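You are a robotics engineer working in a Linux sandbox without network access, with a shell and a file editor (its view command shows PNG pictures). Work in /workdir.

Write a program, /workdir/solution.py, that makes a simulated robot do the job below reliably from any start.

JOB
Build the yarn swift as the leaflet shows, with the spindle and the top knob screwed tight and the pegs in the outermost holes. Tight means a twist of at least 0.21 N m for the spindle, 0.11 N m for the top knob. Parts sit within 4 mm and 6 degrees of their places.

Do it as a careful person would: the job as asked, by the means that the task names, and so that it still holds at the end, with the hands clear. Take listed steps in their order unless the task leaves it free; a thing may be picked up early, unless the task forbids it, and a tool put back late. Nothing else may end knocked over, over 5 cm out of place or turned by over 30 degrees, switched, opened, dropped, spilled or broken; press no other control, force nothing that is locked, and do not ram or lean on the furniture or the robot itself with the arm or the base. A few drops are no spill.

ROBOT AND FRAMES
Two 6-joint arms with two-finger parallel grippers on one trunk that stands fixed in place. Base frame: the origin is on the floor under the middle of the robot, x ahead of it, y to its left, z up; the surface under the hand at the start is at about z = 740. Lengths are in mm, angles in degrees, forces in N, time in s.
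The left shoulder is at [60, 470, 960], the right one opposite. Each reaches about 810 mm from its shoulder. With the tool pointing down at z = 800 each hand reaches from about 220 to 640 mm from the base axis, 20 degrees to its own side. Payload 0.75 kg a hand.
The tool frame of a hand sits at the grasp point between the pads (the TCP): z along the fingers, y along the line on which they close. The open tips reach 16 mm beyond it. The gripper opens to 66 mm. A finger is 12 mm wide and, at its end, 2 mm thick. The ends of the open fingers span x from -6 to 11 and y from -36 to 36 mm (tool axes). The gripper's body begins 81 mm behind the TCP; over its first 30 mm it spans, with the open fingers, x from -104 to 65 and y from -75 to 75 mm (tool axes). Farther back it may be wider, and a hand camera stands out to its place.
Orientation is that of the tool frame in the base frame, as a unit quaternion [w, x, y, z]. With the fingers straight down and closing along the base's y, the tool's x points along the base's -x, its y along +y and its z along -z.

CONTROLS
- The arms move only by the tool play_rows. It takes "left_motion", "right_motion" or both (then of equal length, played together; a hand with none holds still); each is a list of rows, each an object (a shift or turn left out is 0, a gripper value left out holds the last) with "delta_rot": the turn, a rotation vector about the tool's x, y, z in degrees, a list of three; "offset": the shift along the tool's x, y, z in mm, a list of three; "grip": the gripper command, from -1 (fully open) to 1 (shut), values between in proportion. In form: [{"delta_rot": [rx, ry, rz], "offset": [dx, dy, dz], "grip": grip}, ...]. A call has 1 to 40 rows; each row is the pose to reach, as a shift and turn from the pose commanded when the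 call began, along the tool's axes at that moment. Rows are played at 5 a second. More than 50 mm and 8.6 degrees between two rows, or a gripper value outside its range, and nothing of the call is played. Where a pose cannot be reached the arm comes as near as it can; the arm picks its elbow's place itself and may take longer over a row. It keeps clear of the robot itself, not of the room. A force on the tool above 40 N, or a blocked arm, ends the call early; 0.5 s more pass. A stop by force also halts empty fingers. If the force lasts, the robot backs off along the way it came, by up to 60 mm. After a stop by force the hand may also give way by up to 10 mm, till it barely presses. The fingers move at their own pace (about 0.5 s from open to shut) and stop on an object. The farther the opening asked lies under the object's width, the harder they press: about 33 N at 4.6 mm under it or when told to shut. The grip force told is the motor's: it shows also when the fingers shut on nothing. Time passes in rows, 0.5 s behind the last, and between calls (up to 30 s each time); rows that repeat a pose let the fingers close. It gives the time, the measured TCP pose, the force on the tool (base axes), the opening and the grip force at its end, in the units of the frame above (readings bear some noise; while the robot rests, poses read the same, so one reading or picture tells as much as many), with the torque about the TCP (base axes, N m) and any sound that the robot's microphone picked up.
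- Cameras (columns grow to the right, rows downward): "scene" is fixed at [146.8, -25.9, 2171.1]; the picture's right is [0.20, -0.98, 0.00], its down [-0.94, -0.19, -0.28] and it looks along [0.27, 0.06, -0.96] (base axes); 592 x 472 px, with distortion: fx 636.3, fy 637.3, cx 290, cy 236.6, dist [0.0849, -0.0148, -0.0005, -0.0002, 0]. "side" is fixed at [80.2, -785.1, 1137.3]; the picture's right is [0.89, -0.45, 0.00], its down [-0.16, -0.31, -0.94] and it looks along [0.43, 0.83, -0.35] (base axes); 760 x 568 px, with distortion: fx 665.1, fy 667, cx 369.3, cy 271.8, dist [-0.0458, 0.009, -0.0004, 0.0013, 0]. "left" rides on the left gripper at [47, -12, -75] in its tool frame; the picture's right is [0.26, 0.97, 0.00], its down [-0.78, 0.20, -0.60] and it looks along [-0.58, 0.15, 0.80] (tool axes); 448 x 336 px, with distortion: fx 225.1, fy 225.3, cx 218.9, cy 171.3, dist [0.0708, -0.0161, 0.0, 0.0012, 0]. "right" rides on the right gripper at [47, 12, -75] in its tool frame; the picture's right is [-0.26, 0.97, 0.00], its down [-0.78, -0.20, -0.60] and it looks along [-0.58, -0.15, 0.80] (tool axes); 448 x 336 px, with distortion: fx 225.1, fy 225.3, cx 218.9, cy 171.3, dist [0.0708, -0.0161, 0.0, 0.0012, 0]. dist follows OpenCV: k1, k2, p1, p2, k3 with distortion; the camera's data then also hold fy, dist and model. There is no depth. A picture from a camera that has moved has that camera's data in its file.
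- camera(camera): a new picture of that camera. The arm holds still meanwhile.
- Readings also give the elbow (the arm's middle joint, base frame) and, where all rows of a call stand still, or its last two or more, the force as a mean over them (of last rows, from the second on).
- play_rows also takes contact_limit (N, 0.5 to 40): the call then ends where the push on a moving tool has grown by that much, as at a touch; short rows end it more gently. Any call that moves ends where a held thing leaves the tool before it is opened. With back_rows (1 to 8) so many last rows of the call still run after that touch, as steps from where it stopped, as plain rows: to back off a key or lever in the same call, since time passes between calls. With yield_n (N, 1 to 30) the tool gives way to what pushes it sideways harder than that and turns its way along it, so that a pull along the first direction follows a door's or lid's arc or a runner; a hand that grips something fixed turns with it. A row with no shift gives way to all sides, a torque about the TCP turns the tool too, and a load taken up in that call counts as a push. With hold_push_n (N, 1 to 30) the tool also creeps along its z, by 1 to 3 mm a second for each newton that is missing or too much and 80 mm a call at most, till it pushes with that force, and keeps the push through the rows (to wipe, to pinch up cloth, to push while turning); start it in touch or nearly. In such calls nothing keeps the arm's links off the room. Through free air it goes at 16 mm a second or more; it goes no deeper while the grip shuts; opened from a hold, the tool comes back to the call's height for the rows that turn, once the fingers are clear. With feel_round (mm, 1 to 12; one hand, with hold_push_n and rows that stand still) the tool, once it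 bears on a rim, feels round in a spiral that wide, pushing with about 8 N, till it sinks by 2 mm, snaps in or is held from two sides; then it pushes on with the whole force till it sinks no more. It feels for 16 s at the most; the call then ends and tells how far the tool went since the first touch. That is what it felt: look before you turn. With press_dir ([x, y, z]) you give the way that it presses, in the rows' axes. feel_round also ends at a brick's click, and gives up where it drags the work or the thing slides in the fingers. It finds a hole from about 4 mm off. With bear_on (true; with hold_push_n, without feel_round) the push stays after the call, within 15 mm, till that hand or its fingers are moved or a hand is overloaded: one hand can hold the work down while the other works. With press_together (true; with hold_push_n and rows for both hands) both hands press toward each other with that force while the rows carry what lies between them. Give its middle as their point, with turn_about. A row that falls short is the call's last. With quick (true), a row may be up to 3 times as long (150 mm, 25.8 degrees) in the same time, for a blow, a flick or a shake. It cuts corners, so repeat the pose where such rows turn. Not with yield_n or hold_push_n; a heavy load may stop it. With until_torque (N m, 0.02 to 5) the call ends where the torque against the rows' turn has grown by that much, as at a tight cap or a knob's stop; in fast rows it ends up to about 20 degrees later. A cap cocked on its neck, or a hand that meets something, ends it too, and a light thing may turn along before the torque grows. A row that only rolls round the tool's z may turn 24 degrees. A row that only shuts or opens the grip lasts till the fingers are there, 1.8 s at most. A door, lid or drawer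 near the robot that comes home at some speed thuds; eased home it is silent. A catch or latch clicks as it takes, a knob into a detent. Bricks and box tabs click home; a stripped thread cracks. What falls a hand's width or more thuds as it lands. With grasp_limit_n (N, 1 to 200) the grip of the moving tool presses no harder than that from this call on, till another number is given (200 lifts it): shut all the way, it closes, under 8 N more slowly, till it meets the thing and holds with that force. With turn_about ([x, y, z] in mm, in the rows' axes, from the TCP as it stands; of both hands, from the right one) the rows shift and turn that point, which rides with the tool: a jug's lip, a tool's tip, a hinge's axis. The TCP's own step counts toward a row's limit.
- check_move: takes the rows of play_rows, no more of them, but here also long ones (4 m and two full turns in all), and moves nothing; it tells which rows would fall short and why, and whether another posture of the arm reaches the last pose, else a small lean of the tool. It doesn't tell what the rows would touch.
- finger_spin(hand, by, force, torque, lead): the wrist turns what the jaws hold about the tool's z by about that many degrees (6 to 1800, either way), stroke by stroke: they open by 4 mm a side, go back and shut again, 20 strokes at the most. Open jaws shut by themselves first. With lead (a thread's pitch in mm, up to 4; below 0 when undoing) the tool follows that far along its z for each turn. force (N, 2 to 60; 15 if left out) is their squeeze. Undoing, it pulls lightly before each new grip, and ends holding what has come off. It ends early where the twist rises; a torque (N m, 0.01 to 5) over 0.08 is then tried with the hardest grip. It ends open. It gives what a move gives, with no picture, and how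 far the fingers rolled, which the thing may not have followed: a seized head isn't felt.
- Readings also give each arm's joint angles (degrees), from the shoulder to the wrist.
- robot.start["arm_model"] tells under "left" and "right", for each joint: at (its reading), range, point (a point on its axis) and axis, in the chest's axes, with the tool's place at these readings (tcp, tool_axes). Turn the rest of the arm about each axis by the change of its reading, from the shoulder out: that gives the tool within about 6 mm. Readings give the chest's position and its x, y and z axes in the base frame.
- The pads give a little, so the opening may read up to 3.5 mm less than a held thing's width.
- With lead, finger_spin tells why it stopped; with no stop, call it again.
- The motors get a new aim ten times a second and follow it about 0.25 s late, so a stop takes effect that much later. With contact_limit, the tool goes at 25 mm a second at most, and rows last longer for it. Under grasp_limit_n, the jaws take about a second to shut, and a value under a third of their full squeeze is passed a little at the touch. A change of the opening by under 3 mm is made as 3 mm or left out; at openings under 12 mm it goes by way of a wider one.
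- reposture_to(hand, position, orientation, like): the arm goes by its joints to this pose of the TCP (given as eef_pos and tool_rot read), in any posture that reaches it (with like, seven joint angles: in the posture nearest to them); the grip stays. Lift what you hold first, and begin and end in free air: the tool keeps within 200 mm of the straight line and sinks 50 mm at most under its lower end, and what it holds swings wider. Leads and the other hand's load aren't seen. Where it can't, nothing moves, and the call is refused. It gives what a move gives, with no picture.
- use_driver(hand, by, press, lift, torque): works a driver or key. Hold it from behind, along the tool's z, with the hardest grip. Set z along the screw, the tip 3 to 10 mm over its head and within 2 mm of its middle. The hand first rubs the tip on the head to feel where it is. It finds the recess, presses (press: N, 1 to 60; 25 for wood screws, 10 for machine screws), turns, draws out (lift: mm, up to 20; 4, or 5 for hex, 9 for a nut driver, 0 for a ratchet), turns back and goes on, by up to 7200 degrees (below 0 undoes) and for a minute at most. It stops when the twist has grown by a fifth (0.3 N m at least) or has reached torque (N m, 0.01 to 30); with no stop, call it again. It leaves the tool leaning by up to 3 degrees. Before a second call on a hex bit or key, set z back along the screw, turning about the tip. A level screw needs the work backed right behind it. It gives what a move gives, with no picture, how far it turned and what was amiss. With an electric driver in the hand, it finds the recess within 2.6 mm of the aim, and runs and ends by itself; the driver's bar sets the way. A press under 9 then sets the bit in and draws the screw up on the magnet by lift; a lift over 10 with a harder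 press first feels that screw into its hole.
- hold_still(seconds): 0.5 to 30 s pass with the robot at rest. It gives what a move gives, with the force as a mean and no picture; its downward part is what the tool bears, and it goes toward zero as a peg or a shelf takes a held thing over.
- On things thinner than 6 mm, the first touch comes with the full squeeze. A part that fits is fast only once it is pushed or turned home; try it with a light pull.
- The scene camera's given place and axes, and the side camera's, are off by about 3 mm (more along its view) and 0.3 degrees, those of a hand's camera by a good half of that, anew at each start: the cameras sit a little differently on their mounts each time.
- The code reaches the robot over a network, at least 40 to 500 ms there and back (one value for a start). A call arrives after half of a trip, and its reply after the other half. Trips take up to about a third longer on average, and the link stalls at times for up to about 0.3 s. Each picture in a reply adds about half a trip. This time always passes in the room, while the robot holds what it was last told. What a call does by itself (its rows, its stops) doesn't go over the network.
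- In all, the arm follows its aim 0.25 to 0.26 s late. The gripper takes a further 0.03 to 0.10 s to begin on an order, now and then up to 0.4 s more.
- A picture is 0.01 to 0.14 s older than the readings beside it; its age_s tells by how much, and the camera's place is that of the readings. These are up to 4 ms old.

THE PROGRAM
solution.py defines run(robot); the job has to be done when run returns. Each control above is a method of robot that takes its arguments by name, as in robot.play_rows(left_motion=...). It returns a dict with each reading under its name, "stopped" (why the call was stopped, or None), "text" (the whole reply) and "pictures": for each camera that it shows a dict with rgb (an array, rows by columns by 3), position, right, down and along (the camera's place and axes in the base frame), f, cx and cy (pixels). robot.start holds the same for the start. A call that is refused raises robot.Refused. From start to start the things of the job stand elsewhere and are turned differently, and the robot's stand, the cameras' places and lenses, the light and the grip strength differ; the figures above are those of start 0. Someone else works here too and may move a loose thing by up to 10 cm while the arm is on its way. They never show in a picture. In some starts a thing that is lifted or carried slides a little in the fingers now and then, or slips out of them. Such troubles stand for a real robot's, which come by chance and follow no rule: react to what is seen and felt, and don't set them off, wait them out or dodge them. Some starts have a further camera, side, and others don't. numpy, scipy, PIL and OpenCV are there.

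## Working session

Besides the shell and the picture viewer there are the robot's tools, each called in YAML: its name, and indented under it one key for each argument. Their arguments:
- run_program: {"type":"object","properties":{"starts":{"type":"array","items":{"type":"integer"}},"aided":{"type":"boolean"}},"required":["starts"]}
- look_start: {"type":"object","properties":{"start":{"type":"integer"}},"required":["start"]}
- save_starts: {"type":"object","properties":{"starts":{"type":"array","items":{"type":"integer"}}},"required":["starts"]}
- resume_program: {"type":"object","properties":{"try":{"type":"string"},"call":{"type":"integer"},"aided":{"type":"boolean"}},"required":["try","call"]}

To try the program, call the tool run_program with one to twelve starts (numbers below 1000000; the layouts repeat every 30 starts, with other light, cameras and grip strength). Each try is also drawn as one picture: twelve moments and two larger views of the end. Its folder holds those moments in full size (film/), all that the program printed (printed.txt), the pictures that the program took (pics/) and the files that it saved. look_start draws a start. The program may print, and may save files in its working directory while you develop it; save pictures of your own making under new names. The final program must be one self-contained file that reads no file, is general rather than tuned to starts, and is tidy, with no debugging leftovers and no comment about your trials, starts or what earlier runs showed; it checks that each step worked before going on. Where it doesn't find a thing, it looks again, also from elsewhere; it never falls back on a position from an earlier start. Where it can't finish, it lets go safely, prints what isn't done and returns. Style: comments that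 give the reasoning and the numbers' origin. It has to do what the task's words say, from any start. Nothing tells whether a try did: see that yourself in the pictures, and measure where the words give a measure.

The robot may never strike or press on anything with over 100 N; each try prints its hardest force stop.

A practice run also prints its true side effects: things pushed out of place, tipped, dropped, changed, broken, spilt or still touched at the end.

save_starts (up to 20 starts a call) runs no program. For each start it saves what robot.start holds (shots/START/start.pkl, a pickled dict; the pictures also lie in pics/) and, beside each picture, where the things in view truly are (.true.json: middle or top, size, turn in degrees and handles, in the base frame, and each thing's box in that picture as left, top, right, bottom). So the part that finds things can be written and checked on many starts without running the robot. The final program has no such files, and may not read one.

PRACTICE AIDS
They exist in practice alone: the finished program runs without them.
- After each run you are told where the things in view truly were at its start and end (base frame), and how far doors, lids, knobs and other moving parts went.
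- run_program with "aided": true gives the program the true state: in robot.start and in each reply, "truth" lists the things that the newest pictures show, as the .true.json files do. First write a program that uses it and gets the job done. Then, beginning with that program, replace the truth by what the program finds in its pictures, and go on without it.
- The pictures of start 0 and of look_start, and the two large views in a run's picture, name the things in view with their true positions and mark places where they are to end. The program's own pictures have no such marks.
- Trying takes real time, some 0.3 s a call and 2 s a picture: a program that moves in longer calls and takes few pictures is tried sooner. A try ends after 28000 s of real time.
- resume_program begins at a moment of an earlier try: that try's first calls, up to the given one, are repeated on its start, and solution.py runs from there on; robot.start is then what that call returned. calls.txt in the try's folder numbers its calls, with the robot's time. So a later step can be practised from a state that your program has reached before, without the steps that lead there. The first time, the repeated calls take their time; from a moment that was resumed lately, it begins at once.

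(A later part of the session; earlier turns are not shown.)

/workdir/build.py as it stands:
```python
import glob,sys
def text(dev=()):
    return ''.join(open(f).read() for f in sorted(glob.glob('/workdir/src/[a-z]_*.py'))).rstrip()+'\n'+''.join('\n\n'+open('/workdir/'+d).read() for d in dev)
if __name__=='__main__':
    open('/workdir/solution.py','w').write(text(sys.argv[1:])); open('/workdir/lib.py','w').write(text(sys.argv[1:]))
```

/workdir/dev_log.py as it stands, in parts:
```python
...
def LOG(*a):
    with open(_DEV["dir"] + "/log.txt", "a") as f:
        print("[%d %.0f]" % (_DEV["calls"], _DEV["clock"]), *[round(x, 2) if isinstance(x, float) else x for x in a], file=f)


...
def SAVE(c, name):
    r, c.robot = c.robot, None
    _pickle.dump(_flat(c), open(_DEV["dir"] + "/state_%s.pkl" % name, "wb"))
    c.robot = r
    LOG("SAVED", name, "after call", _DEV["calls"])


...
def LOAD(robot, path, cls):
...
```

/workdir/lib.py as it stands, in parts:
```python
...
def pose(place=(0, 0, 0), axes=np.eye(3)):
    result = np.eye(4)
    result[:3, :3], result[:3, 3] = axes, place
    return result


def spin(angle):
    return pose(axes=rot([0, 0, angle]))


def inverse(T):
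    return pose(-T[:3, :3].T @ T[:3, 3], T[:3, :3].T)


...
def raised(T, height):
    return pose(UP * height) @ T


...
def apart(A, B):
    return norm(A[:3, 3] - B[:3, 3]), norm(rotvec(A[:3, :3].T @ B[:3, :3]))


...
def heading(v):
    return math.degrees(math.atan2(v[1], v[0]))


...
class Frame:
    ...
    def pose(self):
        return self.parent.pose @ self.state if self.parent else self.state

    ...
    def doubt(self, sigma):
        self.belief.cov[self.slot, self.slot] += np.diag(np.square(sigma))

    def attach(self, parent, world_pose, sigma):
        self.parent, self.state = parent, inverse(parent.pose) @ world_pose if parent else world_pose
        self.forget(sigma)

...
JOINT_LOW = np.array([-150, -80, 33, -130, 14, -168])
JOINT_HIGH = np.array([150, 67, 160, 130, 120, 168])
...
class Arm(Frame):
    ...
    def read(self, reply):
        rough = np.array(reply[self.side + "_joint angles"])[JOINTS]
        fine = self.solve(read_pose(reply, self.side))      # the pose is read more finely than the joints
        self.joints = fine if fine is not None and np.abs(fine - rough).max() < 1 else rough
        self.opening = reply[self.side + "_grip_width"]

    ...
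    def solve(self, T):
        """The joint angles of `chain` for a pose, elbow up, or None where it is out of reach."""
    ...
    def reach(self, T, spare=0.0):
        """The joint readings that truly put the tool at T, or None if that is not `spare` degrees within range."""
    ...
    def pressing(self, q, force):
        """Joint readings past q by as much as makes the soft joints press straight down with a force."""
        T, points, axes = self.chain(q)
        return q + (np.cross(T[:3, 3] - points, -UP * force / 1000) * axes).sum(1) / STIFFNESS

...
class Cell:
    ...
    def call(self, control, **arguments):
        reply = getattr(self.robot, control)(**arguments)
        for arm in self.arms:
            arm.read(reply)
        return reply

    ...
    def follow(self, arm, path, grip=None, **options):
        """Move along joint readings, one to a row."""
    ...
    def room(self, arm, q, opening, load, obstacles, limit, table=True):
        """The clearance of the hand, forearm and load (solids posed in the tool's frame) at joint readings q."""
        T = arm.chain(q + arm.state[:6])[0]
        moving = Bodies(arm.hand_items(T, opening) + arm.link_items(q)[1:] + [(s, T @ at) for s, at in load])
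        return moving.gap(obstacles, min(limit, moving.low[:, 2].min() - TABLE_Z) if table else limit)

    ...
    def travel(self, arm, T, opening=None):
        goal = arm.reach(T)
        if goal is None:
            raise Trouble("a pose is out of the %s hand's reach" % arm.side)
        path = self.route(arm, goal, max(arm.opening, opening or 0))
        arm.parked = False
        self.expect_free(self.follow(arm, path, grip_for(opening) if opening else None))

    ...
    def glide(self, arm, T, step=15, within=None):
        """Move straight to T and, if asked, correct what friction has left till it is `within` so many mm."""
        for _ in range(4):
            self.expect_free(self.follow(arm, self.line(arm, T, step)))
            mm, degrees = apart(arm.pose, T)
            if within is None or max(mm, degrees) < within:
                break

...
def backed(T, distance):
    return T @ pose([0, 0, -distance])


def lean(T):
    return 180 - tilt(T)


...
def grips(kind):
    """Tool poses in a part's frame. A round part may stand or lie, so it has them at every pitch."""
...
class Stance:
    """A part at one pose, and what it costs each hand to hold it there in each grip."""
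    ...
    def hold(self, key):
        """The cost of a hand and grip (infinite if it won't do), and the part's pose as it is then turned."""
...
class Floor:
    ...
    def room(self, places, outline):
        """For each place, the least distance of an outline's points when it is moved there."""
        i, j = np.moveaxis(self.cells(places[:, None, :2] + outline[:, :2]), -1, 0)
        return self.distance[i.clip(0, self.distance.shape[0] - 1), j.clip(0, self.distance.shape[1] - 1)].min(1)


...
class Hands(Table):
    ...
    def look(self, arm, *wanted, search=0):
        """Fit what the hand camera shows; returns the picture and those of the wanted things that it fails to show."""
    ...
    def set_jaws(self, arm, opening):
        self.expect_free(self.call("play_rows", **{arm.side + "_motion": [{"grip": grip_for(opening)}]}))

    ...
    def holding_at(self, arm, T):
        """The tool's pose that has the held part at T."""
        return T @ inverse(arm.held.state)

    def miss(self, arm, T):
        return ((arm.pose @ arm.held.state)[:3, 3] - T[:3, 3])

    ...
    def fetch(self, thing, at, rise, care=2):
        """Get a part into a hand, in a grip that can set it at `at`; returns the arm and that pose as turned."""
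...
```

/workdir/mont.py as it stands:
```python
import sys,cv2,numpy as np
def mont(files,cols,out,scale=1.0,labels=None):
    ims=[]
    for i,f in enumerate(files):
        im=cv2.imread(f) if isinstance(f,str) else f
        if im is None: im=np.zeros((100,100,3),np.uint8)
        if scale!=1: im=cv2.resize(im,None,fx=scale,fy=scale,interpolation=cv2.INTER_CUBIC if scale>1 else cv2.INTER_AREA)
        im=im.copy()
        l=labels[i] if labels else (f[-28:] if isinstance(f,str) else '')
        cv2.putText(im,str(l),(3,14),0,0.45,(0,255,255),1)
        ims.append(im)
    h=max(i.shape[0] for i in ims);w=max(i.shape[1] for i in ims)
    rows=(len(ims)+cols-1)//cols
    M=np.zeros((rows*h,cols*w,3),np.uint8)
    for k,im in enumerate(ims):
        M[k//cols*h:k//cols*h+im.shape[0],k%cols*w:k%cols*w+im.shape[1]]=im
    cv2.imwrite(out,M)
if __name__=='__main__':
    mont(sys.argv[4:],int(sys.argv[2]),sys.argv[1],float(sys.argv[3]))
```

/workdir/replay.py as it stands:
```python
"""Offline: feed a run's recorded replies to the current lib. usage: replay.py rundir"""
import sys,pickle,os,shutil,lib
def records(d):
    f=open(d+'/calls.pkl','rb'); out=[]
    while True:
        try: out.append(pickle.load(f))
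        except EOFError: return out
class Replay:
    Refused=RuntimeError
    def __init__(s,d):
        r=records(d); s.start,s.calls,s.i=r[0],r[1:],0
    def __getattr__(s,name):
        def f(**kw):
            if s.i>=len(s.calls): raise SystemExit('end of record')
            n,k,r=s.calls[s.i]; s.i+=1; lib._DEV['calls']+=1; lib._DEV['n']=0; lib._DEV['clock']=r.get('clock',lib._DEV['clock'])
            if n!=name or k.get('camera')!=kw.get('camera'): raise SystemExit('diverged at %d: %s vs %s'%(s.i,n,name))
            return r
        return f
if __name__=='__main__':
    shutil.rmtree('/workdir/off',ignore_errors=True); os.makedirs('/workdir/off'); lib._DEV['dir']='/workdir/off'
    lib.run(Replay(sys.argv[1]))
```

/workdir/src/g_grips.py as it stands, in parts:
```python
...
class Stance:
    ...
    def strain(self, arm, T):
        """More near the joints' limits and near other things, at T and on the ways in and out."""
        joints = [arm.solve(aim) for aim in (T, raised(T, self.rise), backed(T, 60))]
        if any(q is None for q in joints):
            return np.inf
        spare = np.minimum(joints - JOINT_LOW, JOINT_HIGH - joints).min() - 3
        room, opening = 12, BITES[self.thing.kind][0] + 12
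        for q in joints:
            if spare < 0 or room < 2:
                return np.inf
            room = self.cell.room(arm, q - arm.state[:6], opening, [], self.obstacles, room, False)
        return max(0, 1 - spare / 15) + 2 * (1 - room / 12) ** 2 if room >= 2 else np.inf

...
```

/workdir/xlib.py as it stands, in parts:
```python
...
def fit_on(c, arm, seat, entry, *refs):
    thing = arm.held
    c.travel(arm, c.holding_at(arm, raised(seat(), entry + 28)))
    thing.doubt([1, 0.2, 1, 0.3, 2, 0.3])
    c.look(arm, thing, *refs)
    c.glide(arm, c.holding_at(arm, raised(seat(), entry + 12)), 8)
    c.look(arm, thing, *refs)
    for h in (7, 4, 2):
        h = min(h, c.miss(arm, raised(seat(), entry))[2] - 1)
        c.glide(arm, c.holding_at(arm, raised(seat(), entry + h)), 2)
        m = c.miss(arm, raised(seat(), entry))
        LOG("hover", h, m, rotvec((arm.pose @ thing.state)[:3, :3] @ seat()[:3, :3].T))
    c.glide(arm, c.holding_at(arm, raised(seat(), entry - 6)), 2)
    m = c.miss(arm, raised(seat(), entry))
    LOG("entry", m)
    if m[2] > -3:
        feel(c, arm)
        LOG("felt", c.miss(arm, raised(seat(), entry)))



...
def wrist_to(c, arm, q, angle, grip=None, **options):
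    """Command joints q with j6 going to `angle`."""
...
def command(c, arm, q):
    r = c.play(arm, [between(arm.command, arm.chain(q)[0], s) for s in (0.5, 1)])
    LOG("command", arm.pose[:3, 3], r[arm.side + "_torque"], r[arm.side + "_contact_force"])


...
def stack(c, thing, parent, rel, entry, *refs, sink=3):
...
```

```bash
cd /workdir && cat runs/017_start6/log.txt | cut -c1-260 | grep -v "sight"
```

```text
[187 374] refit (np.float64(240.3331478656765), 6) [480.99 182.19 740.  ] 96.51
[187 374] spindle [-0.61 -0.11  5.31]
[187 374] fetch spacer 2.23 ('left', 12.000012727478037) None
[189 380] look left [('spacer', 28, 29)]
[191 383] look left [('spacer', 34, 42)]
[196 390] clasp spacer 23.8
[198 391] look left [('spacer', 25, 34)]
[198 391] in hand [ 0.07 -0.03  0.62] [-0.11 -0.44 -0.04]
[200 400] look left [('spacer', 26, 34), ('base bar', 57, 80), ('foot bar', 56, 69)]
[202 401] look left [('spacer', 24, 34), ('base bar', 33, 55), ('foot bar', 82, 95)]
[203 404] hover 7 [ 1.16 -0.43  7.48] [-0.44 -0.25  0.05]
[204 405] hover 4 [1.18 0.46 4.92] [-0.12 -0.24  0.04]
[205 406] hover 2 [ 1.08 -0.29  2.34] [ 0.04 -0.23 -0.04]
[206 408] entry [ 0.79 -0.14 -2.39]
[207 414] STOPPED play_rows stopped in row 3 (left hand): it sank and bears again, or is held from two sides; the commanded pose is now the measured one
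[207 414] feel stopped in row 3 (left hand): it sank and bears again, or is held from two sides; the commanded pose is now the measured one ['clock: 414.3', 'the left tool went since the first touch: [-1.1, -0.2, -63.2]', 'stopped in row 3 (left hand): it sank
[207 414] felt [ -0.27  -0.6  -65.7 ]
[208 415] down [-0.48 -0.34 -0.34]
[209 416] seat [ 0.02 -0.02 -0.67]
[212 420] look left [('spacer', 19, 21), ('base bar', 66, 93), ('foot bar', 177, 177)]
[212 420] spacer [ 0.13 -0.12 45.82] [  -0.04    0.02 -179.99]
[212 420] SAVED spacer after call 212
[212 420] fetch washer 0.29 ('left', 0.0008239260727407327) None
[214 425] look left [('washer', 32, 36)]
[216 427] look left [('washer', 47, 52)]
[221 434] clasp washer 30.8
[223 436] look left [('washer', 34, 50)]
[223 436] in hand [-0.42 -0.    0.56] [-0.1  -1.13  0.  ]
[225 442] look left [('washer', 37, 52), ('base bar', 40, 50), ('foot bar', 62, 66)]
[227 444] look left [('washer', 36, 52), ('base bar', 48, 54), ('foot bar', 70, 71)]
[228 446] hover 7 [-0.09  1.66  6.16] [0.15 0.05 0.1 ]
[229 447] hover 4 [0.94 0.13 3.35] [ 0.1  -0.06 -0.01]
[230 448] hover 2 [-0.33 -0.33  2.65] [ 0.18  0.15 -0.01]
[231 450] entry [ 0.49 -0.67 -5.06]
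[232 453] down [ 0.25 -0.35  2.91]
[233 454] seat [ 0.51 -0.34 -0.29]
[236 458] look left [('washer', 25, 30), ('base bar', 62, 68), ('foot bar', 80, 82)]
[236 458] washer [-0.49  0.06 65.68] [  -0.     -0.   -134.95]
[236 458] SAVED washer after call 236
[236 458] fetch dark arm 5.03 ('left', 33.99932809656303) [ 295. -130.  740.]
[239 472] look right [('dark arm', 174, 180)]
[241 474] look right [('dark arm', 192, 205)]
[243 477] clasp dark arm 33.7
[245 479] look right [('dark arm', 167, 172)]
[245 479] in hand [-0.23  0.04 -0.36] [-0.26 -0.26 -0.42]
[247 482] look right [('dark arm', 168, 170)]
[249 486] down [0.2  0.11 0.5 ]
[252 490] look right [('dark arm', 185, 191)]
[252 490] fetch dark arm 1.26 ('left', 11.998496685090288) None
[255 504] look left [('dark arm', 111, 122)]
[257 506] look left [('dark arm', 154, 176)]
[260 511] clasp dark arm 33.7
[262 513] look left [('dark arm', 134, 171)]
[262 513] in hand [-0.12 -0.09 -0.06] [ 0.33 -0.14  0.01]
[264 521] look left [('dark arm', 136, 163), ('base bar', 0, 0), ('foot bar', 94, 101)]
[266 524] look left [('dark arm', 137, 164), ('base bar', 0, 0), ('foot bar', 113, 122)]
[267 526] hover 7 [ 0.42 -0.02  7.02] [-0.05  0.05 -0.04]
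[268 527] hover 4 [ 1.17 -0.34  4.64] [-0.06 -0.09  0.12]
[269 528] hover 2 [ 0.82 -0.56  2.59] [-0.15  0.    0.27]
[270 530] entry [ 0.35 -0.72 -4.79]
[271 532] down [ 0.43 -1.36  5.46]
[272 534] seat [ 1.17 -0.99  0.92]
[275 538] look left [('dark arm', 98, 125), ('base bar', 28, 34), ('foot bar', 112, 124)]
[275 538] dark arm [-0.01 -0.27 74.18] [ -0.12  -0.03 179.48]
[275 538] SAVED dark after call 275
[275 538] cpu 5.37
```

```bash
cd /workdir && python3 - <<'EOF'
s=open('xlib.py').read()
s=s.replace("c.look(arm, thing, *refs)","c.look(arm, thing)")
open('xlib.py','w').write(s)
EOF
cat > x6.py <<'EOF'
def run(robot):
    c = LOAD(robot, "/workdir/runs/017_start6/state_dark.pkl", Hands)
    base, foot, spindle, dark, light, knob = (c.part[k] for k in ("base bar", "foot bar", "spindle", "dark arm", "light arm", "knob"))
    stack(c, light, dark, spin(90), 28)
    SAVE(c, "light")
    stack(c, c.washers[0], base, pose([0, 0, 92]), 19)
    SAVE(c, "washer")
    arm, goal = c.fetch(knob, base.pose @ pose([0, 0, 108]), 30)
    rel = inverse(base.pose) @ goal
    seat = lambda: base.pose @ rel
    SAVE(c, "knobheld")
    c.travel(arm, c.holding_at(arm, raised(seat(), 30)))
    c.look(arm, knob)
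    c.glide(arm, c.holding_at(arm, raised(seat(), 14)), 8)
    c.look(arm, knob)
    for h in (9, 6, 4, 2, 0, -2, -4, -6, -8):
        c.glide(arm, c.holding_at(arm, raised(seat(), h)), 2)
        LOG("hover", h, c.miss(arm, seat()))
    c.look(arm, knob)
    SAVE(c, "knobon")
EOF
python3 build.py xlib.py x6.py dev_log.py
```

```text
(no output)
```

resume_program:
  try: "017_start6"
  call: 275

```text
start 6: the program ran to its end; ended at 578 s after 24 calls; force stops 0; side effects: none; picture: runs/018_start6/film.png
truly, at the start (base frame, mm): swift base bar middle [568.0, 96.0, 752.0], turned -96.0 degrees; swift foot bar middle [383.0, 363.0, 752.0], turned -84.0 degrees; spacer middle [229.0, 379.0, 750.0], turned 30.0 degrees; thick washer middle [496.0, -75.0, 744.0], turned 164.0 degrees; swift arm middle [265.0, -143.0, 749.0], turned 95.0 degrees; swift arm middle [297.0, 312.0, 749.0], turned -92.0 degrees; thick washer middle [406.0, 92.0, 744.0], turned 77.0 degrees; yarn peg middle [411.0, -124.0, 807.0], turned -102.0 degrees; yarn peg middle [401.0, -171.0, 807.0], turned -102.0 degrees; yarn peg middle [392.0, -217.0, 807.0], turned -102.0 degrees; yarn peg middle [382.0, -264.0, 807.0], turned -102.0 degrees; spindle middle [564.0, 322.0, 755.0], turned -69.0 degrees; top knob middle [468.0, 377.0, 752.0], turned 153.0 degrees; peg block middle [396.0, -194.0, 755.0], turned -102.0 degrees; spindle block middle [468.0, 490.0, 754.0], turned -90.0 degrees; leaflet middle [759.0, 101.0, 873.0], turned -80.0 degrees
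truly, at the end (base frame, mm): swift base bar middle [483.0, 179.0, 752.0], turned -84.0 degrees; swift foot bar middle [483.0, 179.0, 752.0], turned -173.0 degrees; spacer middle [483.0, 180.0, 796.0], turned -54.0 degrees; thick washer middle [496.0, -75.0, 744.0], turned 164.0 degrees; swift arm middle [483.0, 180.0, 823.0], turned 97.0 degrees; swift arm middle [483.0, 180.0, 823.0], turned 7.0 degrees; thick washer middle [483.0, 180.0, 810.0], turned 119.0 degrees; yarn peg middle [411.0, -124.0, 807.0], turned -102.0 degrees; yarn peg middle [401.0, -171.0, 807.0], turned -102.0 degrees; yarn peg middle [392.0, -217.0, 807.0], turned -102.0 degrees; yarn peg middle [382.0, -264.0, 807.0], turned -102.0 degrees; spindle middle [483.0, 179.0, 798.0], turned 10.0 degrees; top knob middle [468.0, 377.0, 752.0], turned 153.0 degrees; leaflet middle [759.0, 101.0, 873.0], turned -80.0 degrees; cork brake ring middle [328.0, -580.0, 744.0], turned -90.0 degrees; yarn guide post middle [458.0, -590.0, 808.0], turned -90.0 degrees
__ == "Replay" else Recorder(robot))
    ~~~~^^^^^^^^^^^^^^^^^^^^^^^^^^^^^^^^^^^^^^^^^^^^^^^^^^^^^^^^^^^^^^^^
  File "solution.py", line 1522, in run
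    stack(c, c.washers[0], base, pose([0, 0, 92]), 19)
    ~~~~~^^^^^^^^^^^^^^^^^^^^^^^^^^^^^^^^^^^^^^^^^^^^^
  File "solution.py", line 1503, in stack
    arm, goal = c.fetch(thing, parent.pose @ rel, entry + 28)
                ~~~~~~~^^^^^^^^^^^^^^^^^^^^^^^^^^^^^^^^^^^^^^
  File "solution.py", line 1390, in fetch
    raise Trouble("no hand can take the %s to its place" % thing.kind)
<run_path>.Trouble: no hand can take the washer to its place
```

```bash
cd /workdir && cat runs/018_start6/log.txt | cut -c1-260 | grep -v "sight\|look"; python3 mont.py v/a.png 3 0.7 $(ls runs/018_start6/fit*.jpg | tail -9)
```

```text
[275 0] fetch light arm 0.53 ('left', 11.994275540769735) None
[284 551] clasp light arm 33.5
[286 553] in hand [-0.33 -0.19 -0.78] [-0.24  0.08  0.17]
[291 566] hover 7 [ 0.24 -0.33  7.35] [-0.09 -0.02 -0.16]
[292 567] hover 4 [ 0.38 -0.29  4.19] [0.16 0.1  0.03]
[293 568] hover 2 [ 0.17 -0.58  1.21] [-0.2  -0.13 -0.18]
[294 570] entry [ 0.29 -0.86 -4.32]
[295 572] down [ 0.99 -1.43  4.25]
[296 573] seat [ 0.56 -1.13 -1.33]
[299 577] light arm [-0.32 -0.16  0.1 ] [-0.01  0.16 90.26]
[299 577] SAVED light after call 299
[299 577] fetch washer inf None None
[299 577] fetch washer inf None None
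[299 577] fetch washer inf None None
[299 577] fetch washer inf None None
[299 577] Traceback (most recent call last):
  File "solution.py", line 1626, in run
    _run(robot if type(robot).__name__ == "Replay" else Recorder(robot))
    ~~~~^^^^^^^^^^^^^^^^^^^^^^^^^^^^^^^^^^^^^^^^^^^^^^^^^^^^^^^^^^^^^^^^
  File "solution.py", line 1522, in run
    stack(c, c.washers[0], base, pose([0, 0, 92]), 19)
    ~~~~~^^^^^^^^^^^^^^^^^^^^^^^^^^^^^^^^^^^^^^^^^^^^^
  File "solution.py", line 1503, in stack
    arm, goal = c.fetch(thing, parent.pose @ rel, entry + 28)
                ~~~~~~~^^^^^^^^^^^^^^^^^^^^^^^^^^^^^^^^^^^^^^
  File "solution.py", line 1390, in fetch
    raise Trouble("no hand can take the %s to its place" % thing.kind)
<run_path>.Trouble: no hand can take the washer to its place

[299 577] cpu 2.09
```

View /workdir/v/a.png

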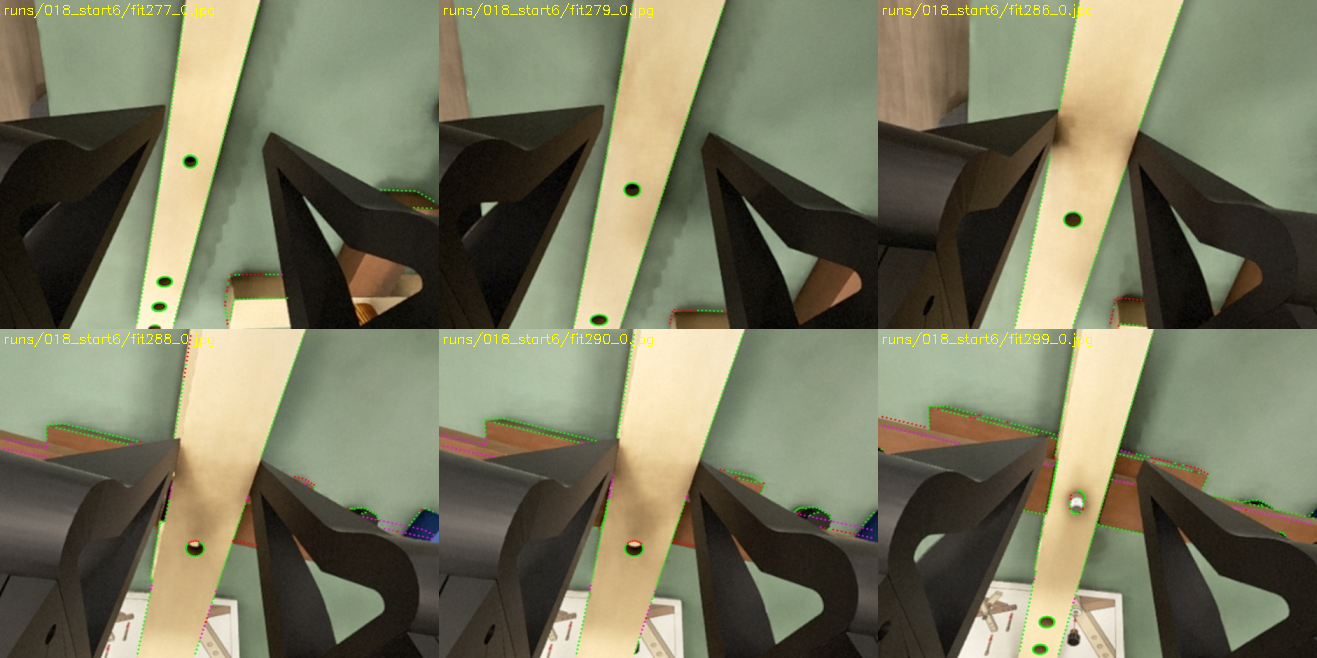

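```bash
cd /workdir && cat >> xlib.py <<'EOF'


def turn_arms(c, arm, angle):
    base, dark, light = (c.part[k] for k in ("base bar", "dark arm", "light arm"))
    stance = Stance(c, light, light.pose)
    cost, key = min(((stance.hold(k)[0] + (k[0] is not arm) * 9, k) for k in stance.bounds), key=first)
    grip = inverse(light.pose) @ stance.hold(key)[1] @ grips("light arm")[key[1]]
    c.travel(arm, backed(light.pose @ grip, 60), 46)
    c.look(arm, light, dark)
    c.glide(arm, light.pose @ grip, 8, 1.0)
    c.set_jaws(arm, 0)
    grip, start = inverse(light.pose) @ arm.pose, light.pose
    r = c.follow(arm, [arm.reach(start @ spin(a) @ grip, -3) for a in np.linspace(0, angle, int(abs(angle) / 4) + 1)[1:]])
    LOG("turned", r["stopped"], r[arm.side + "_torque"], r[arm.side + "_contact_force"], apart(arm.pose, start @ spin(angle) @ grip))
    c.set_jaws(arm, 44)
    dark.state = dark.state @ spin(angle)
    dark.doubt([.3, .3, 0, 0, 0, 3]); base.doubt([2, 2, 0, 0, 0, 3])
    c.glide(arm, backed(arm.pose, 60), 10)
    c.look(arm, light, dark)
    LOG("after", base.place, heading(base.pose[:, 0]), heading(dark.pose[:, 0]))
EOF
python3 - <<'EOF'
s=open('x6.py').read()
s=s.replace('017_start6/state_dark','018_start6/state_light').replace('''    stack(c, light, dark, spin(90), 28)
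    SAVE(c, "light")
''','''    turn_arms(c, c.left, 45)
''')
open('x6.py','w').write(s)
EOF
python3 build.py xlib.py x6.py dev_log.py
```

```text
(no output)
```

resume_program:
  try: "018_start6"
  call: 299

```text
start 6: the program ran to its end; ended at 593 s after 9 calls; force stops 0; side effects: none; picture: runs/019_start6/film.png
truly, at the start (base frame, mm): swift base bar middle [568.0, 96.0, 752.0], turned -96.0 degrees; swift foot bar middle [383.0, 363.0, 752.0], turned -84.0 degrees; spacer middle [229.0, 379.0, 750.0], turned 30.0 degrees; thick washer middle [496.0, -75.0, 744.0], turned 164.0 degrees; swift arm middle [265.0, -143.0, 749.0], turned 95.0 degrees; swift arm middle [297.0, 312.0, 749.0], turned -92.0 degrees; thick washer middle [406.0, 92.0, 744.0], turned 77.0 degrees; yarn peg middle [411.0, -124.0, 807.0], turned -102.0 degrees; yarn peg middle [401.0, -171.0, 807.0], turned -102.0 degrees; yarn peg middle [392.0, -217.0, 807.0], turned -102.0 degrees; yarn peg middle [382.0, -264.0, 807.0], turned -102.0 degrees; spindle middle [564.0, 322.0, 755.0], turned -69.0 degrees; top knob middle [468.0, 377.0, 752.0], turned 153.0 degrees; peg block middle [396.0, -194.0, 755.0], turned -102.0 degrees; spindle block middle [468.0, 490.0, 754.0], turned -90.0 degrees; leaflet middle [759.0, 101.0, 873.0], turned -80.0 degrees
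truly, at the end (base frame, mm): swift base bar middle [483.0, 179.0, 752.0], turned -84.0 degrees; swift foot bar middle [483.0, 179.0, 752.0], turned -173.0 degrees; thick washer middle [496.0, -75.0, 744.0], turned 164.0 degrees; swift arm middle [483.0, 180.0, 823.0], turned 140.0 degrees; swift arm middle [483.0, 180.0, 823.0], turned 51.0 degrees; yarn peg middle [411.0, -124.0, 807.0], turned -102.0 degrees; yarn peg middle [401.0, -171.0, 807.0], turned -102.0 degrees; yarn peg middle [392.0, -217.0, 807.0], turned -102.0 degrees; yarn peg middle [382.0, -264.0, 807.0], turned -102.0 degrees; spindle middle [483.0, 179.0, 798.0], turned 10.0 degrees; top knob middle [468.0, 377.0, 752.0], turned 153.0 degrees; leaflet middle [759.0, 101.0, 873.0], turned -80.0 degrees; cork brake ring middle [328.0, -580.0, 744.0], turned -90.0 degrees; yarn guide post middle [458.0, -590.0, 808.0], turned -90.0 degrees; cork brake ring middle [358.0, -500.0, 744.0], turned -90.0 degrees; spindle block middle [468.0, 490.0, 754.0], turned -90.0 degrees
__ == "Replay" else Recorder(robot))
    ~~~~^^^^^^^^^^^^^^^^^^^^^^^^^^^^^^^^^^^^^^^^^^^^^^^^^^^^^^^^^^^^^^^^
  File "solution.py", line 1541, in run
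    stack(c, c.washers[0], base, pose([0, 0, 92]), 19)
    ~~~~~^^^^^^^^^^^^^^^^^^^^^^^^^^^^^^^^^^^^^^^^^^^^^
  File "solution.py", line 1503, in stack
    arm, goal = c.fetch(thing, parent.pose @ rel, entry + 28)
                ~~~~~~~^^^^^^^^^^^^^^^^^^^^^^^^^^^^^^^^^^^^^^
  File "solution.py", line 1390, in fetch
    raise Trouble("no hand can take the %s to its place" % thing.kind)
<run_path>.Trouble: no hand can take the washer to its place
```

```bash
cd /workdir && cat runs/019_start6/log.txt | cut -c1-260 | grep -v "sight"; python3 mont.py v/a.png 3 0.7 $(ls runs/019_start6/fit*.jpg | tail -9)
```

```text
[301 579] look left [('light arm', 119, 129), ('dark arm', 70, 100)]
[305 588] turned None [-0.04, -0.01, -0.11] [-7.8, 6.3, 0.2] (1.1600257453641254, 0.3540112520522119)
[308 592] look left [('light arm', 136, 136), ('dark arm', 77, 96)]
[308 592] after [482.8  179.36 740.  ] 96.5 -39.5
[308 592] fetch washer inf None None
[308 592] fetch washer inf None None
[308 592] fetch washer inf None None
[308 592] fetch washer inf None None
[308 592] Traceback (most recent call last):
  File "solution.py", line 1645, in run
    _run(robot if type(robot).__name__ == "Replay" else Recorder(robot))
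    ~~~~^^^^^^^^^^^^^^^^^^^^^^^^^^^^^^^^^^^^^^^^^^^^^^^^^^^^^^^^^^^^^^^^
  File "solution.py", line 1541, in run
    stack(c, c.washers[0], base, pose([0, 0, 92]), 19)
    ~~~~~^^^^^^^^^^^^^^^^^^^^^^^^^^^^^^^^^^^^^^^^^^^^^
  File "solution.py", line 1503, in stack
    arm, goal = c.fetch(thing, parent.pose @ rel, entry + 28)
                ~~~~~~~^^^^^^^^^^^^^^^^^^^^^^^^^^^^^^^^^^^^^^
  File "solution.py", line 1390, in fetch
    raise Trouble("no hand can take the %s to its place" % thing.kind)
<run_path>.Trouble: no hand can take the washer to its place

[308 592] cpu 1.4
```

View /workdir/v/a.png

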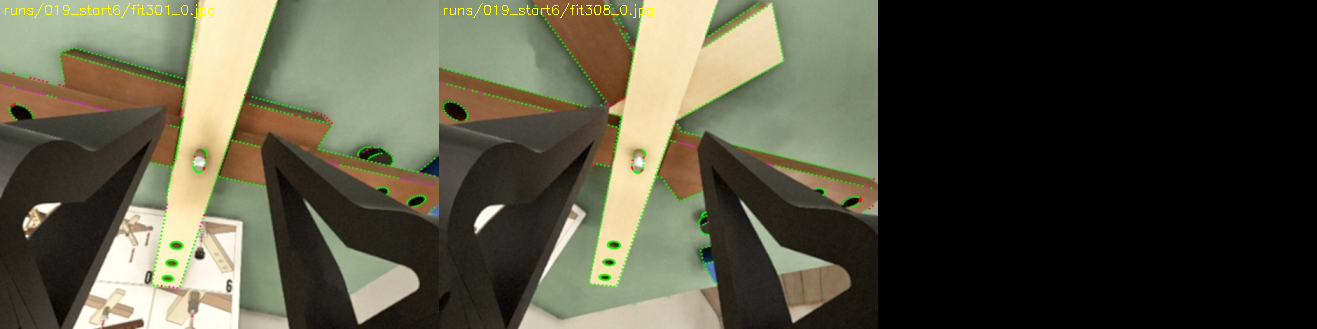

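```bash
cd /workdir && cat > t11.py <<'EOF'
from devtools import *
import time
c=LOAD(None,"/workdir/runs/018_start6/state_light.pkl",Hands)
d=c.part['dark arm']; d.state=d.state@spin(44)
w=c.washers[0]; print(w.place)
s=Stance(c,w,w.pose)
for k in s.bounds:
    g=grips('washer')[k[1]]
    out=[]
    for T in s.copies:
        qs=[k[0].solve(a) for a in (T@g,raised(T@g,40),backed(T@g,60))]
        if all(q is not None for q in qs):
            sp=np.minimum(qs-JOINT_LOW,JOINT_HIGH-qs).min()-3
            if sp>0: out.append((round(heading(-(T@g)[:3,0])),round(sp),round(min(c.room(k[0],q-k[0].state[:6],44,[],s.obstacles,12,False) for q in qs))))
    print(k[0].side,round(lean(g)*np.sign(g[0,2])),s.hold(k)[0],out)
print([ (np.round(s.corners.min(0)),np.round(s.corners.max(0))) for s,T in c.clutter])
EOF
python3 t11.py
```

```text
[494.99 -74.75 740.  ]
left -34 inf []
right -34 1.637346586805474 [(150, 3, -16), (165, 9, -16), (180, 14, -32), (-165, 9, -24), (-120, 2, -32), (-105, 13, -16), (-90, 13, 0), (-75, 7, 10)]
left -24 inf []
right -24 1.274925503835133 [(150, 4, -16), (165, 9, -16), (180, 13, -18), (-165, 15, -17), (-150, 7, -27), (-120, 15, -18), (-105, 15, -16), (-90, 11, 0), (-75, 7, 10), (-60, 1, 12)]
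left -12 inf []
right -12 1.1492654517893126 [(150, 3, 0), (165, 6, -8), (180, 8, 2), (-165, 10, -14), (-120, 7, -6), (-105, 9, -8), (-90, 8, 0), (-75, 5, 10), (-60, 1, 12)]
left 0 inf []
right 0 1.5123059577090407 [(-165, 0, -14), (-120, 0, 9)]
left 12 inf []
right 12 0.7639839666787112 [(0, 7, 8), (15, 9, -3), (30, 10, 0), (45, 10, -3), (60, 10, 8), (75, 8, -1), (90, 7, 0), (105, 4, 10), (120, 1, 12), (-30, 2, 0), (-15, 5, -1)]
left 24 inf []
right 24 1.254132793069407 [(0, 12, -14), (15, 15, -13), (30, 14, -19), (45, 13, -13), (60, 16, -14), (75, 14, -16), (90, 11, 0), (105, 7, 10), (120, 1, 12), (-30, 4, 0), (-15, 9, -16)]
left 34 inf []
right 34 1.6604472251333522 [(0, 14, -25), (15, 9, -21), (60, 3, -25), (75, 14, -16), (90, 12, 0), (105, 7, 10), (-30, 3, -2), (-15, 9, -16)]
[(array([626., 278., 740.]), array([808., 360., 930.])), (array([ 509., -453.,  740.]), array([ 569., -405.,  930.])), (array([ 305., -444.,  740.]), array([ 347., -402.,  760.]))]
```

```bash
cd /workdir && sed -i 's/if spare < 0 or room < 2:/if spare < 0 or room < 1.5:/; s/if room >= 2 else np.inf/if room >= 1.5 else np.inf/' src/g_grips.py && python3 build.py xlib.py x6.py dev_log.py && python3 replay.py runs/019_start6; tail -3 off/log.txt
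```

```text
[308 592] look left [('light arm', 136, 136), ('dark arm', 77, 96)]
[308 592] after [482.8  179.36 740.  ] 96.5 -39.5
[308 592] fetch washer inf None [265. -10. 740.]end of record
```

resume_program:
  try: "018_start6"
  call: 299

```text
start 6: the program ran to its end; ended at 717 s after 77 calls; force stops 0; side effects: ys knob is still touched; picture: runs/020_start6/film.png
truly, at the start (base frame, mm): swift base bar middle [568.0, 96.0, 752.0], turned -96.0 degrees; swift foot bar middle [383.0, 363.0, 752.0], turned -84.0 degrees; spacer middle [229.0, 379.0, 750.0], turned 30.0 degrees; thick washer middle [496.0, -75.0, 744.0], turned 164.0 degrees; swift arm middle [265.0, -143.0, 749.0], turned 95.0 degrees; swift arm middle [297.0, 312.0, 749.0], turned -92.0 degrees; thick washer middle [406.0, 92.0, 744.0], turned 77.0 degrees; yarn peg middle [411.0, -124.0, 807.0], turned -102.0 degrees; yarn peg middle [401.0, -171.0, 807.0], turned -102.0 degrees; yarn peg middle [392.0, -217.0, 807.0], turned -102.0 degrees; yarn peg middle [382.0, -264.0, 807.0], turned -102.0 degrees; spindle middle [564.0, 322.0, 755.0], turned -69.0 degrees; top knob middle [468.0, 377.0, 752.0], turned 153.0 degrees; peg block middle [396.0, -194.0, 755.0], turned -102.0 degrees; spindle block middle [468.0, 490.0, 754.0], turned -90.0 degrees; leaflet middle [759.0, 101.0, 873.0], turned -80.0 degrees
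truly, at the end (base frame, mm): swift base bar middle [483.0, 179.0, 752.0], turned -83.0 degrees; swift foot bar middle [483.0, 179.0, 752.0], turned -172.0 degrees; thick washer middle [483.0, 179.0, 836.0], turned -108.0 degrees; swift arm middle [482.0, 179.0, 823.0], turned 140.0 degrees; swift arm middle [482.0, 179.0, 823.0], turned 51.0 degrees; yarn peg middle [411.0, -124.0, 807.0], turned -102.0 degrees; yarn peg middle [401.0, -171.0, 807.0], turned -102.0 degrees; yarn peg middle [392.0, -217.0, 807.0], turned -102.0 degrees; yarn peg middle [382.0, -264.0, 807.0], turned -102.0 degrees; top knob middle [483.0, 179.0, 860.0], turned 123.0 degrees; leaflet middle [759.0, 101.0, 873.0], turned -80.0 degrees; cork brake ring middle [328.0, -580.0, 744.0], turned -90.0 degrees; yarn guide post middle [458.0, -590.0, 808.0], turned -90.0 degrees; spindle block middle [468.0, 490.0, 754.0], turned -90.0 degrees; cork brake ring middle [358.0, -500.0, 744.0], turned -90.0 degrees; steel rod middle [536.0, -528.0, 836.0], turned -90.0 degrees
```

```bash
cd /workdir && cat runs/020_start6/log.txt | cut -c1-260 | grep -v "sight\|look"; python3 mont.py v/a.png 3 0.7 $(ls runs/020_start6/fit*.jpg | tail -9)
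```

```text
[305 589] turned None [-0.06, -0.13, -0.09] [-8.2, 7.2, 1.5] (0.9002645908933586, 0.43284713165714794)
[308 594] after [482.53 179.54 740.  ] 96.51 -39.38
[308 594] fetch washer inf None [265. -10. 740.]
[318 617] clasp washer 30.1
[320 619] in hand [-0.48 -0.27 -0.15] [ 0.09  1.21 -0.04]
[325 630] down [0.27 0.65 1.39]
[328 634] fetch washer 1.81 ('left', 0.00012399133356666425) None
[338 658] clasp washer 30.8
[340 660] in hand [-0.5   0.04  0.17] [ 0.02 -0.79 -0.01]
[345 671] hover 7 [-0.31 -0.64  6.54] [ 0.02  0.09 -0.43]
[346 673] hover 4 [0.11 0.2  4.14] [-0.09  0.06 -0.08]
[347 674] hover 2 [0.7  0.13 1.74] [ 0.02  0.09 -0.08]
[348 676] entry [ 0.29  0.3  -5.36]
[349 677] down [-0.14  0.47  2.14]
[350 678] seat [ 0.59  0.03 -0.07]
[353 682] washer [-0.19 -0.02 92.15] [ -0.01  -0.03 -59.98]
[353 682] SAVED washer after call 353
[353 682] fetch knob 0.02 ('left', 0.000529409197355335) None
[360 695] clasp knob 28.1
[362 696] in hand [-1.48  0.13 -0.15] [ 0.09 -0.02  0.  ]
[362 696] SAVED knobheld after call 362
[367 706] hover 9 [0.82 0.45 9.52]
[368 708] hover 6 [0.21 0.64 5.32]
[369 709] hover 4 [-0.13 -0.15  3.07]
[370 710] hover 2 [-0.67  1.15  1.41]
[371 711] hover 0 [-0.38  0.3  -0.29]
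[372 712] hover -2 [-0.33  0.2  -0.32]
[373 713] hover -4 [-0.19  0.01 -0.43]
[374 715] hover -6 [-0.06 -0.03 -0.42]
[375 716] hover -8 [ 0.33 -0.29 -0.52]
[376 716] SAVED knobon after call 376
[376 716] cpu 4.97
```

View /workdir/v/a.png

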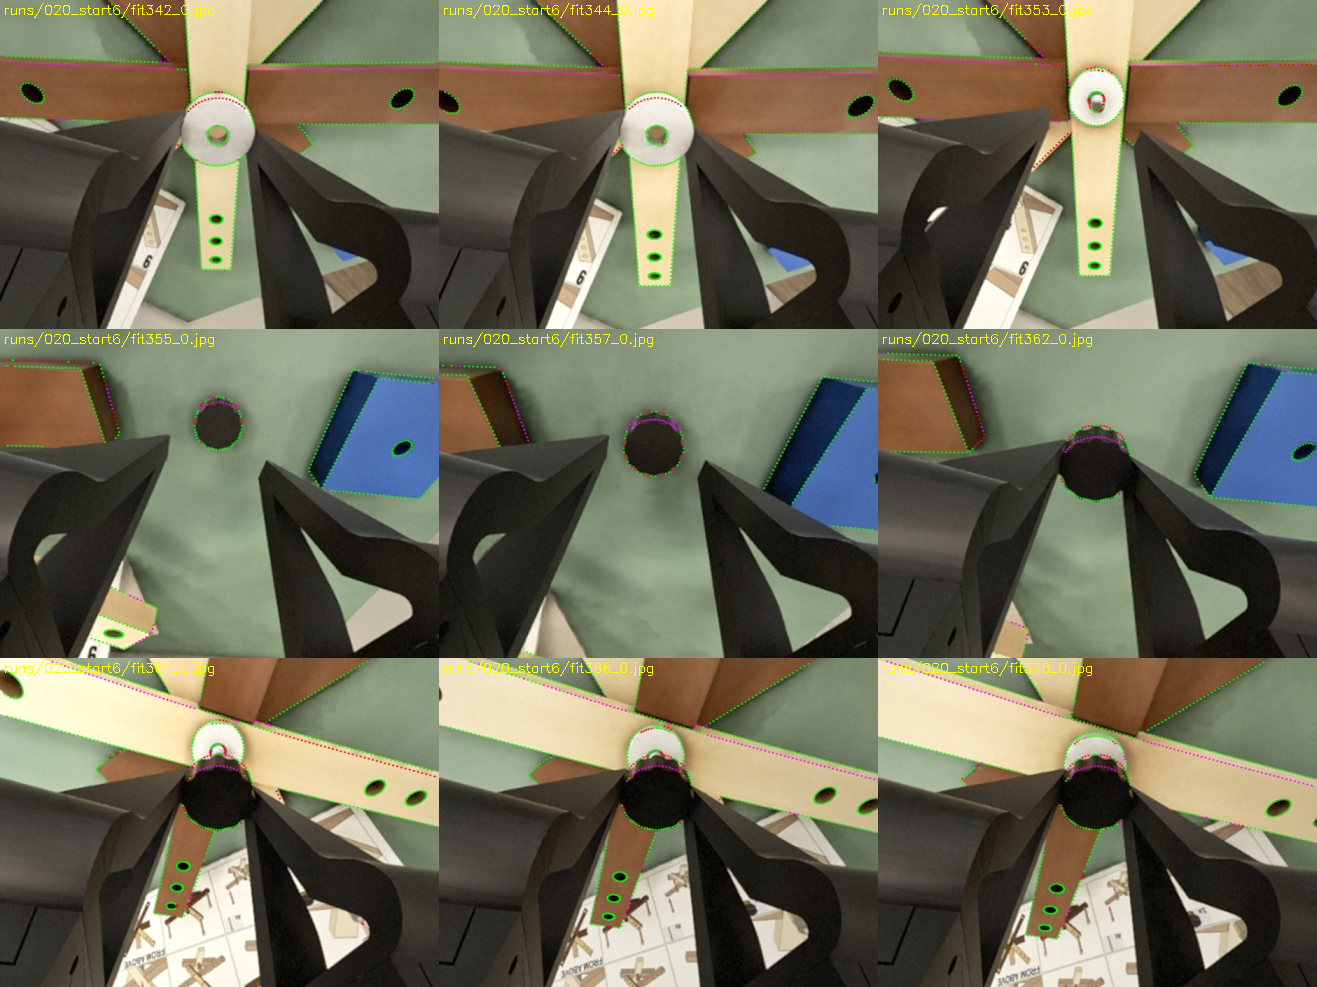

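```bash
cd /workdir && cat > x7.py <<'EOF'
def run(robot):
    c = LOAD(robot, "/workdir/runs/020_start6/state_knobon.pkl", Hands)
    base, foot, spindle, dark, light, knob = (c.part[k] for k in ("base bar", "foot bar", "spindle", "dark arm", "light arm", "knob"))
    arm = c.left

    def see():
        base.doubt([2, 2, 0, 0, 0, 3]); knob.doubt([0.1, 0.1, 1, .3, .3, 0]); dark.doubt([0, 0, 0, 0, 0, 3])
        c.look(arm, knob, search=6)
        LOG("knob", knob.state[:3, 3], base.place, heading(base.pose[:, 0]), heading(dark.pose[:, 0]), "in tool", (inverse(arm.pose) @ knob.pose @ pose([0, 0, 18]))[:3, 3])

    LOG(arm.joints)
    q = arm.solve(arm.command)
    wrist_to(c, arm, q, -150, until_torque=0.15, step=15)
    command(c, arm, arm.joints + arm.lag[:, 0])
    c.set_jaws(arm, 40)
    knob.attach(base, base.pose @ pose([0, 0, 107.5]), [.3, .3, 1, 1, 1, 0]); arm.held = None
    see()
    q = arm.joints + arm.lag[:, 0]
    wrist_to(c, arm, q, 65)
    c.set_jaws(arm, 0)
    c.set_jaws(arm, 40)
    wrist_to(c, arm, q, 155)
    for i in range(10):
        c.call("play_rows", left_motion=[{"grip": 1}], grasp_limit_n=12)
        q = arm.pressing(arm.joints, 2)
        q += arm.lag[:, 0] + arm.lag[:, 1] * np.sign(q - arm.joints) * (np.abs(q - arm.joints) > 0.05)
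        command(c, arm, q)
        r = wrist_to(c, arm, q, -150, until_torque=0.08, step=15)
        see()
        if r["stopped"]:
            break
        q = arm.joints + arm.lag[:, 0]
        command(c, arm, q)
        c.set_jaws(arm, 40)
        wrist_to(c, arm, q, 155)
    SAVE(c, "snug")
    c.call("play_rows", left_motion=[{"grip": 1}], grasp_limit_n=200)
    q = arm.pressing(arm.joints, 6)
    q += arm.lag[:, 0] + arm.lag[:, 1] * np.sign(q - arm.joints) * (np.abs(q - arm.joints) > 0.05)
    command(c, arm, q)
    for i in range(12):
        r = wrist_to(c, arm, q, arm.joints[5] - 1.7)
    see()
    command(c, arm, arm.joints + arm.lag[:, 0])
    c.set_jaws(arm, 40)
    see()
    c.glide(arm, raised(arm.pose, 50))
    SAVE(c, "tight")
EOF
python3 build.py xlib.py x7.py dev_log.py
```

```text
(no output)
```

resume_program:
  try: "020_start6"
  call: 376

```text
start 6: the program ran to its end; ended at 836 s after 59 calls; force stops 0; side effects: none; picture: runs/021_start6/film.png
truly, at the start (base frame, mm): swift base bar middle [568.0, 96.0, 752.0], turned -96.0 degrees; swift foot bar middle [383.0, 363.0, 752.0], turned -84.0 degrees; spacer middle [229.0, 379.0, 750.0], turned 30.0 degrees; thick washer middle [496.0, -75.0, 744.0], turned 164.0 degrees; swift arm middle [265.0, -143.0, 749.0], turned 95.0 degrees; swift arm middle [297.0, 312.0, 749.0], turned -92.0 degrees; thick washer middle [406.0, 92.0, 744.0], turned 77.0 degrees; yarn peg middle [411.0, -124.0, 807.0], turned -102.0 degrees; yarn peg middle [401.0, -171.0, 807.0], turned -102.0 degrees; yarn peg middle [392.0, -217.0, 807.0], turned -102.0 degrees; yarn peg middle [382.0, -264.0, 807.0], turned -102.0 degrees; spindle middle [564.0, 322.0, 755.0], turned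 -69.0 degrees; top knob middle [468.0, 377.0, 752.0], turned 153.0 degrees; peg block middle [396.0, -194.0, 755.0], turned -102.0 degrees; spindle block middle [468.0, 490.0, 754.0], turned -90.0 degrees; leaflet middle [759.0, 101.0, 873.0], turned -80.0 degrees
truly, at the end (base frame, mm): swift base bar middle [502.0, 172.0, 752.0], turned -86.0 degrees; swift foot bar middle [502.0, 172.0, 752.0], turned -175.0 degrees; thick washer middle [502.0, 172.0, 836.0], turned -153.0 degrees; swift arm middle [502.0, 172.0, 823.0], turned 131.0 degrees; swift arm middle [502.0, 172.0, 823.0], turned 42.0 degrees; yarn peg middle [411.0, -124.0, 807.0], turned -102.0 degrees; yarn peg middle [401.0, -171.0, 807.0], turned -102.0 degrees; yarn peg middle [392.0, -217.0, 807.0], turned -102.0 degrees; yarn peg middle [382.0, -264.0, 807.0], turned -102.0 degrees; top knob middle [502.0, 172.0, 856.0], turned -146.0 degrees; leaflet middle [759.0, 101.0, 873.0], turned -80.0 degrees; cork brake ring middle [328.0, -580.0, 744.0], turned -90.0 degrees; yarn guide post middle [458.0, -590.0, 808.0], turned -90.0 degrees; cork brake ring middle [358.0, -500.0, 744.0], turned -90.0 degrees; spindle block middle [468.0, 490.0, 754.0], turned -90.0 degrees; steel rod middle [536.0, -528.0, 836.0], turned -90.0 degrees
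```

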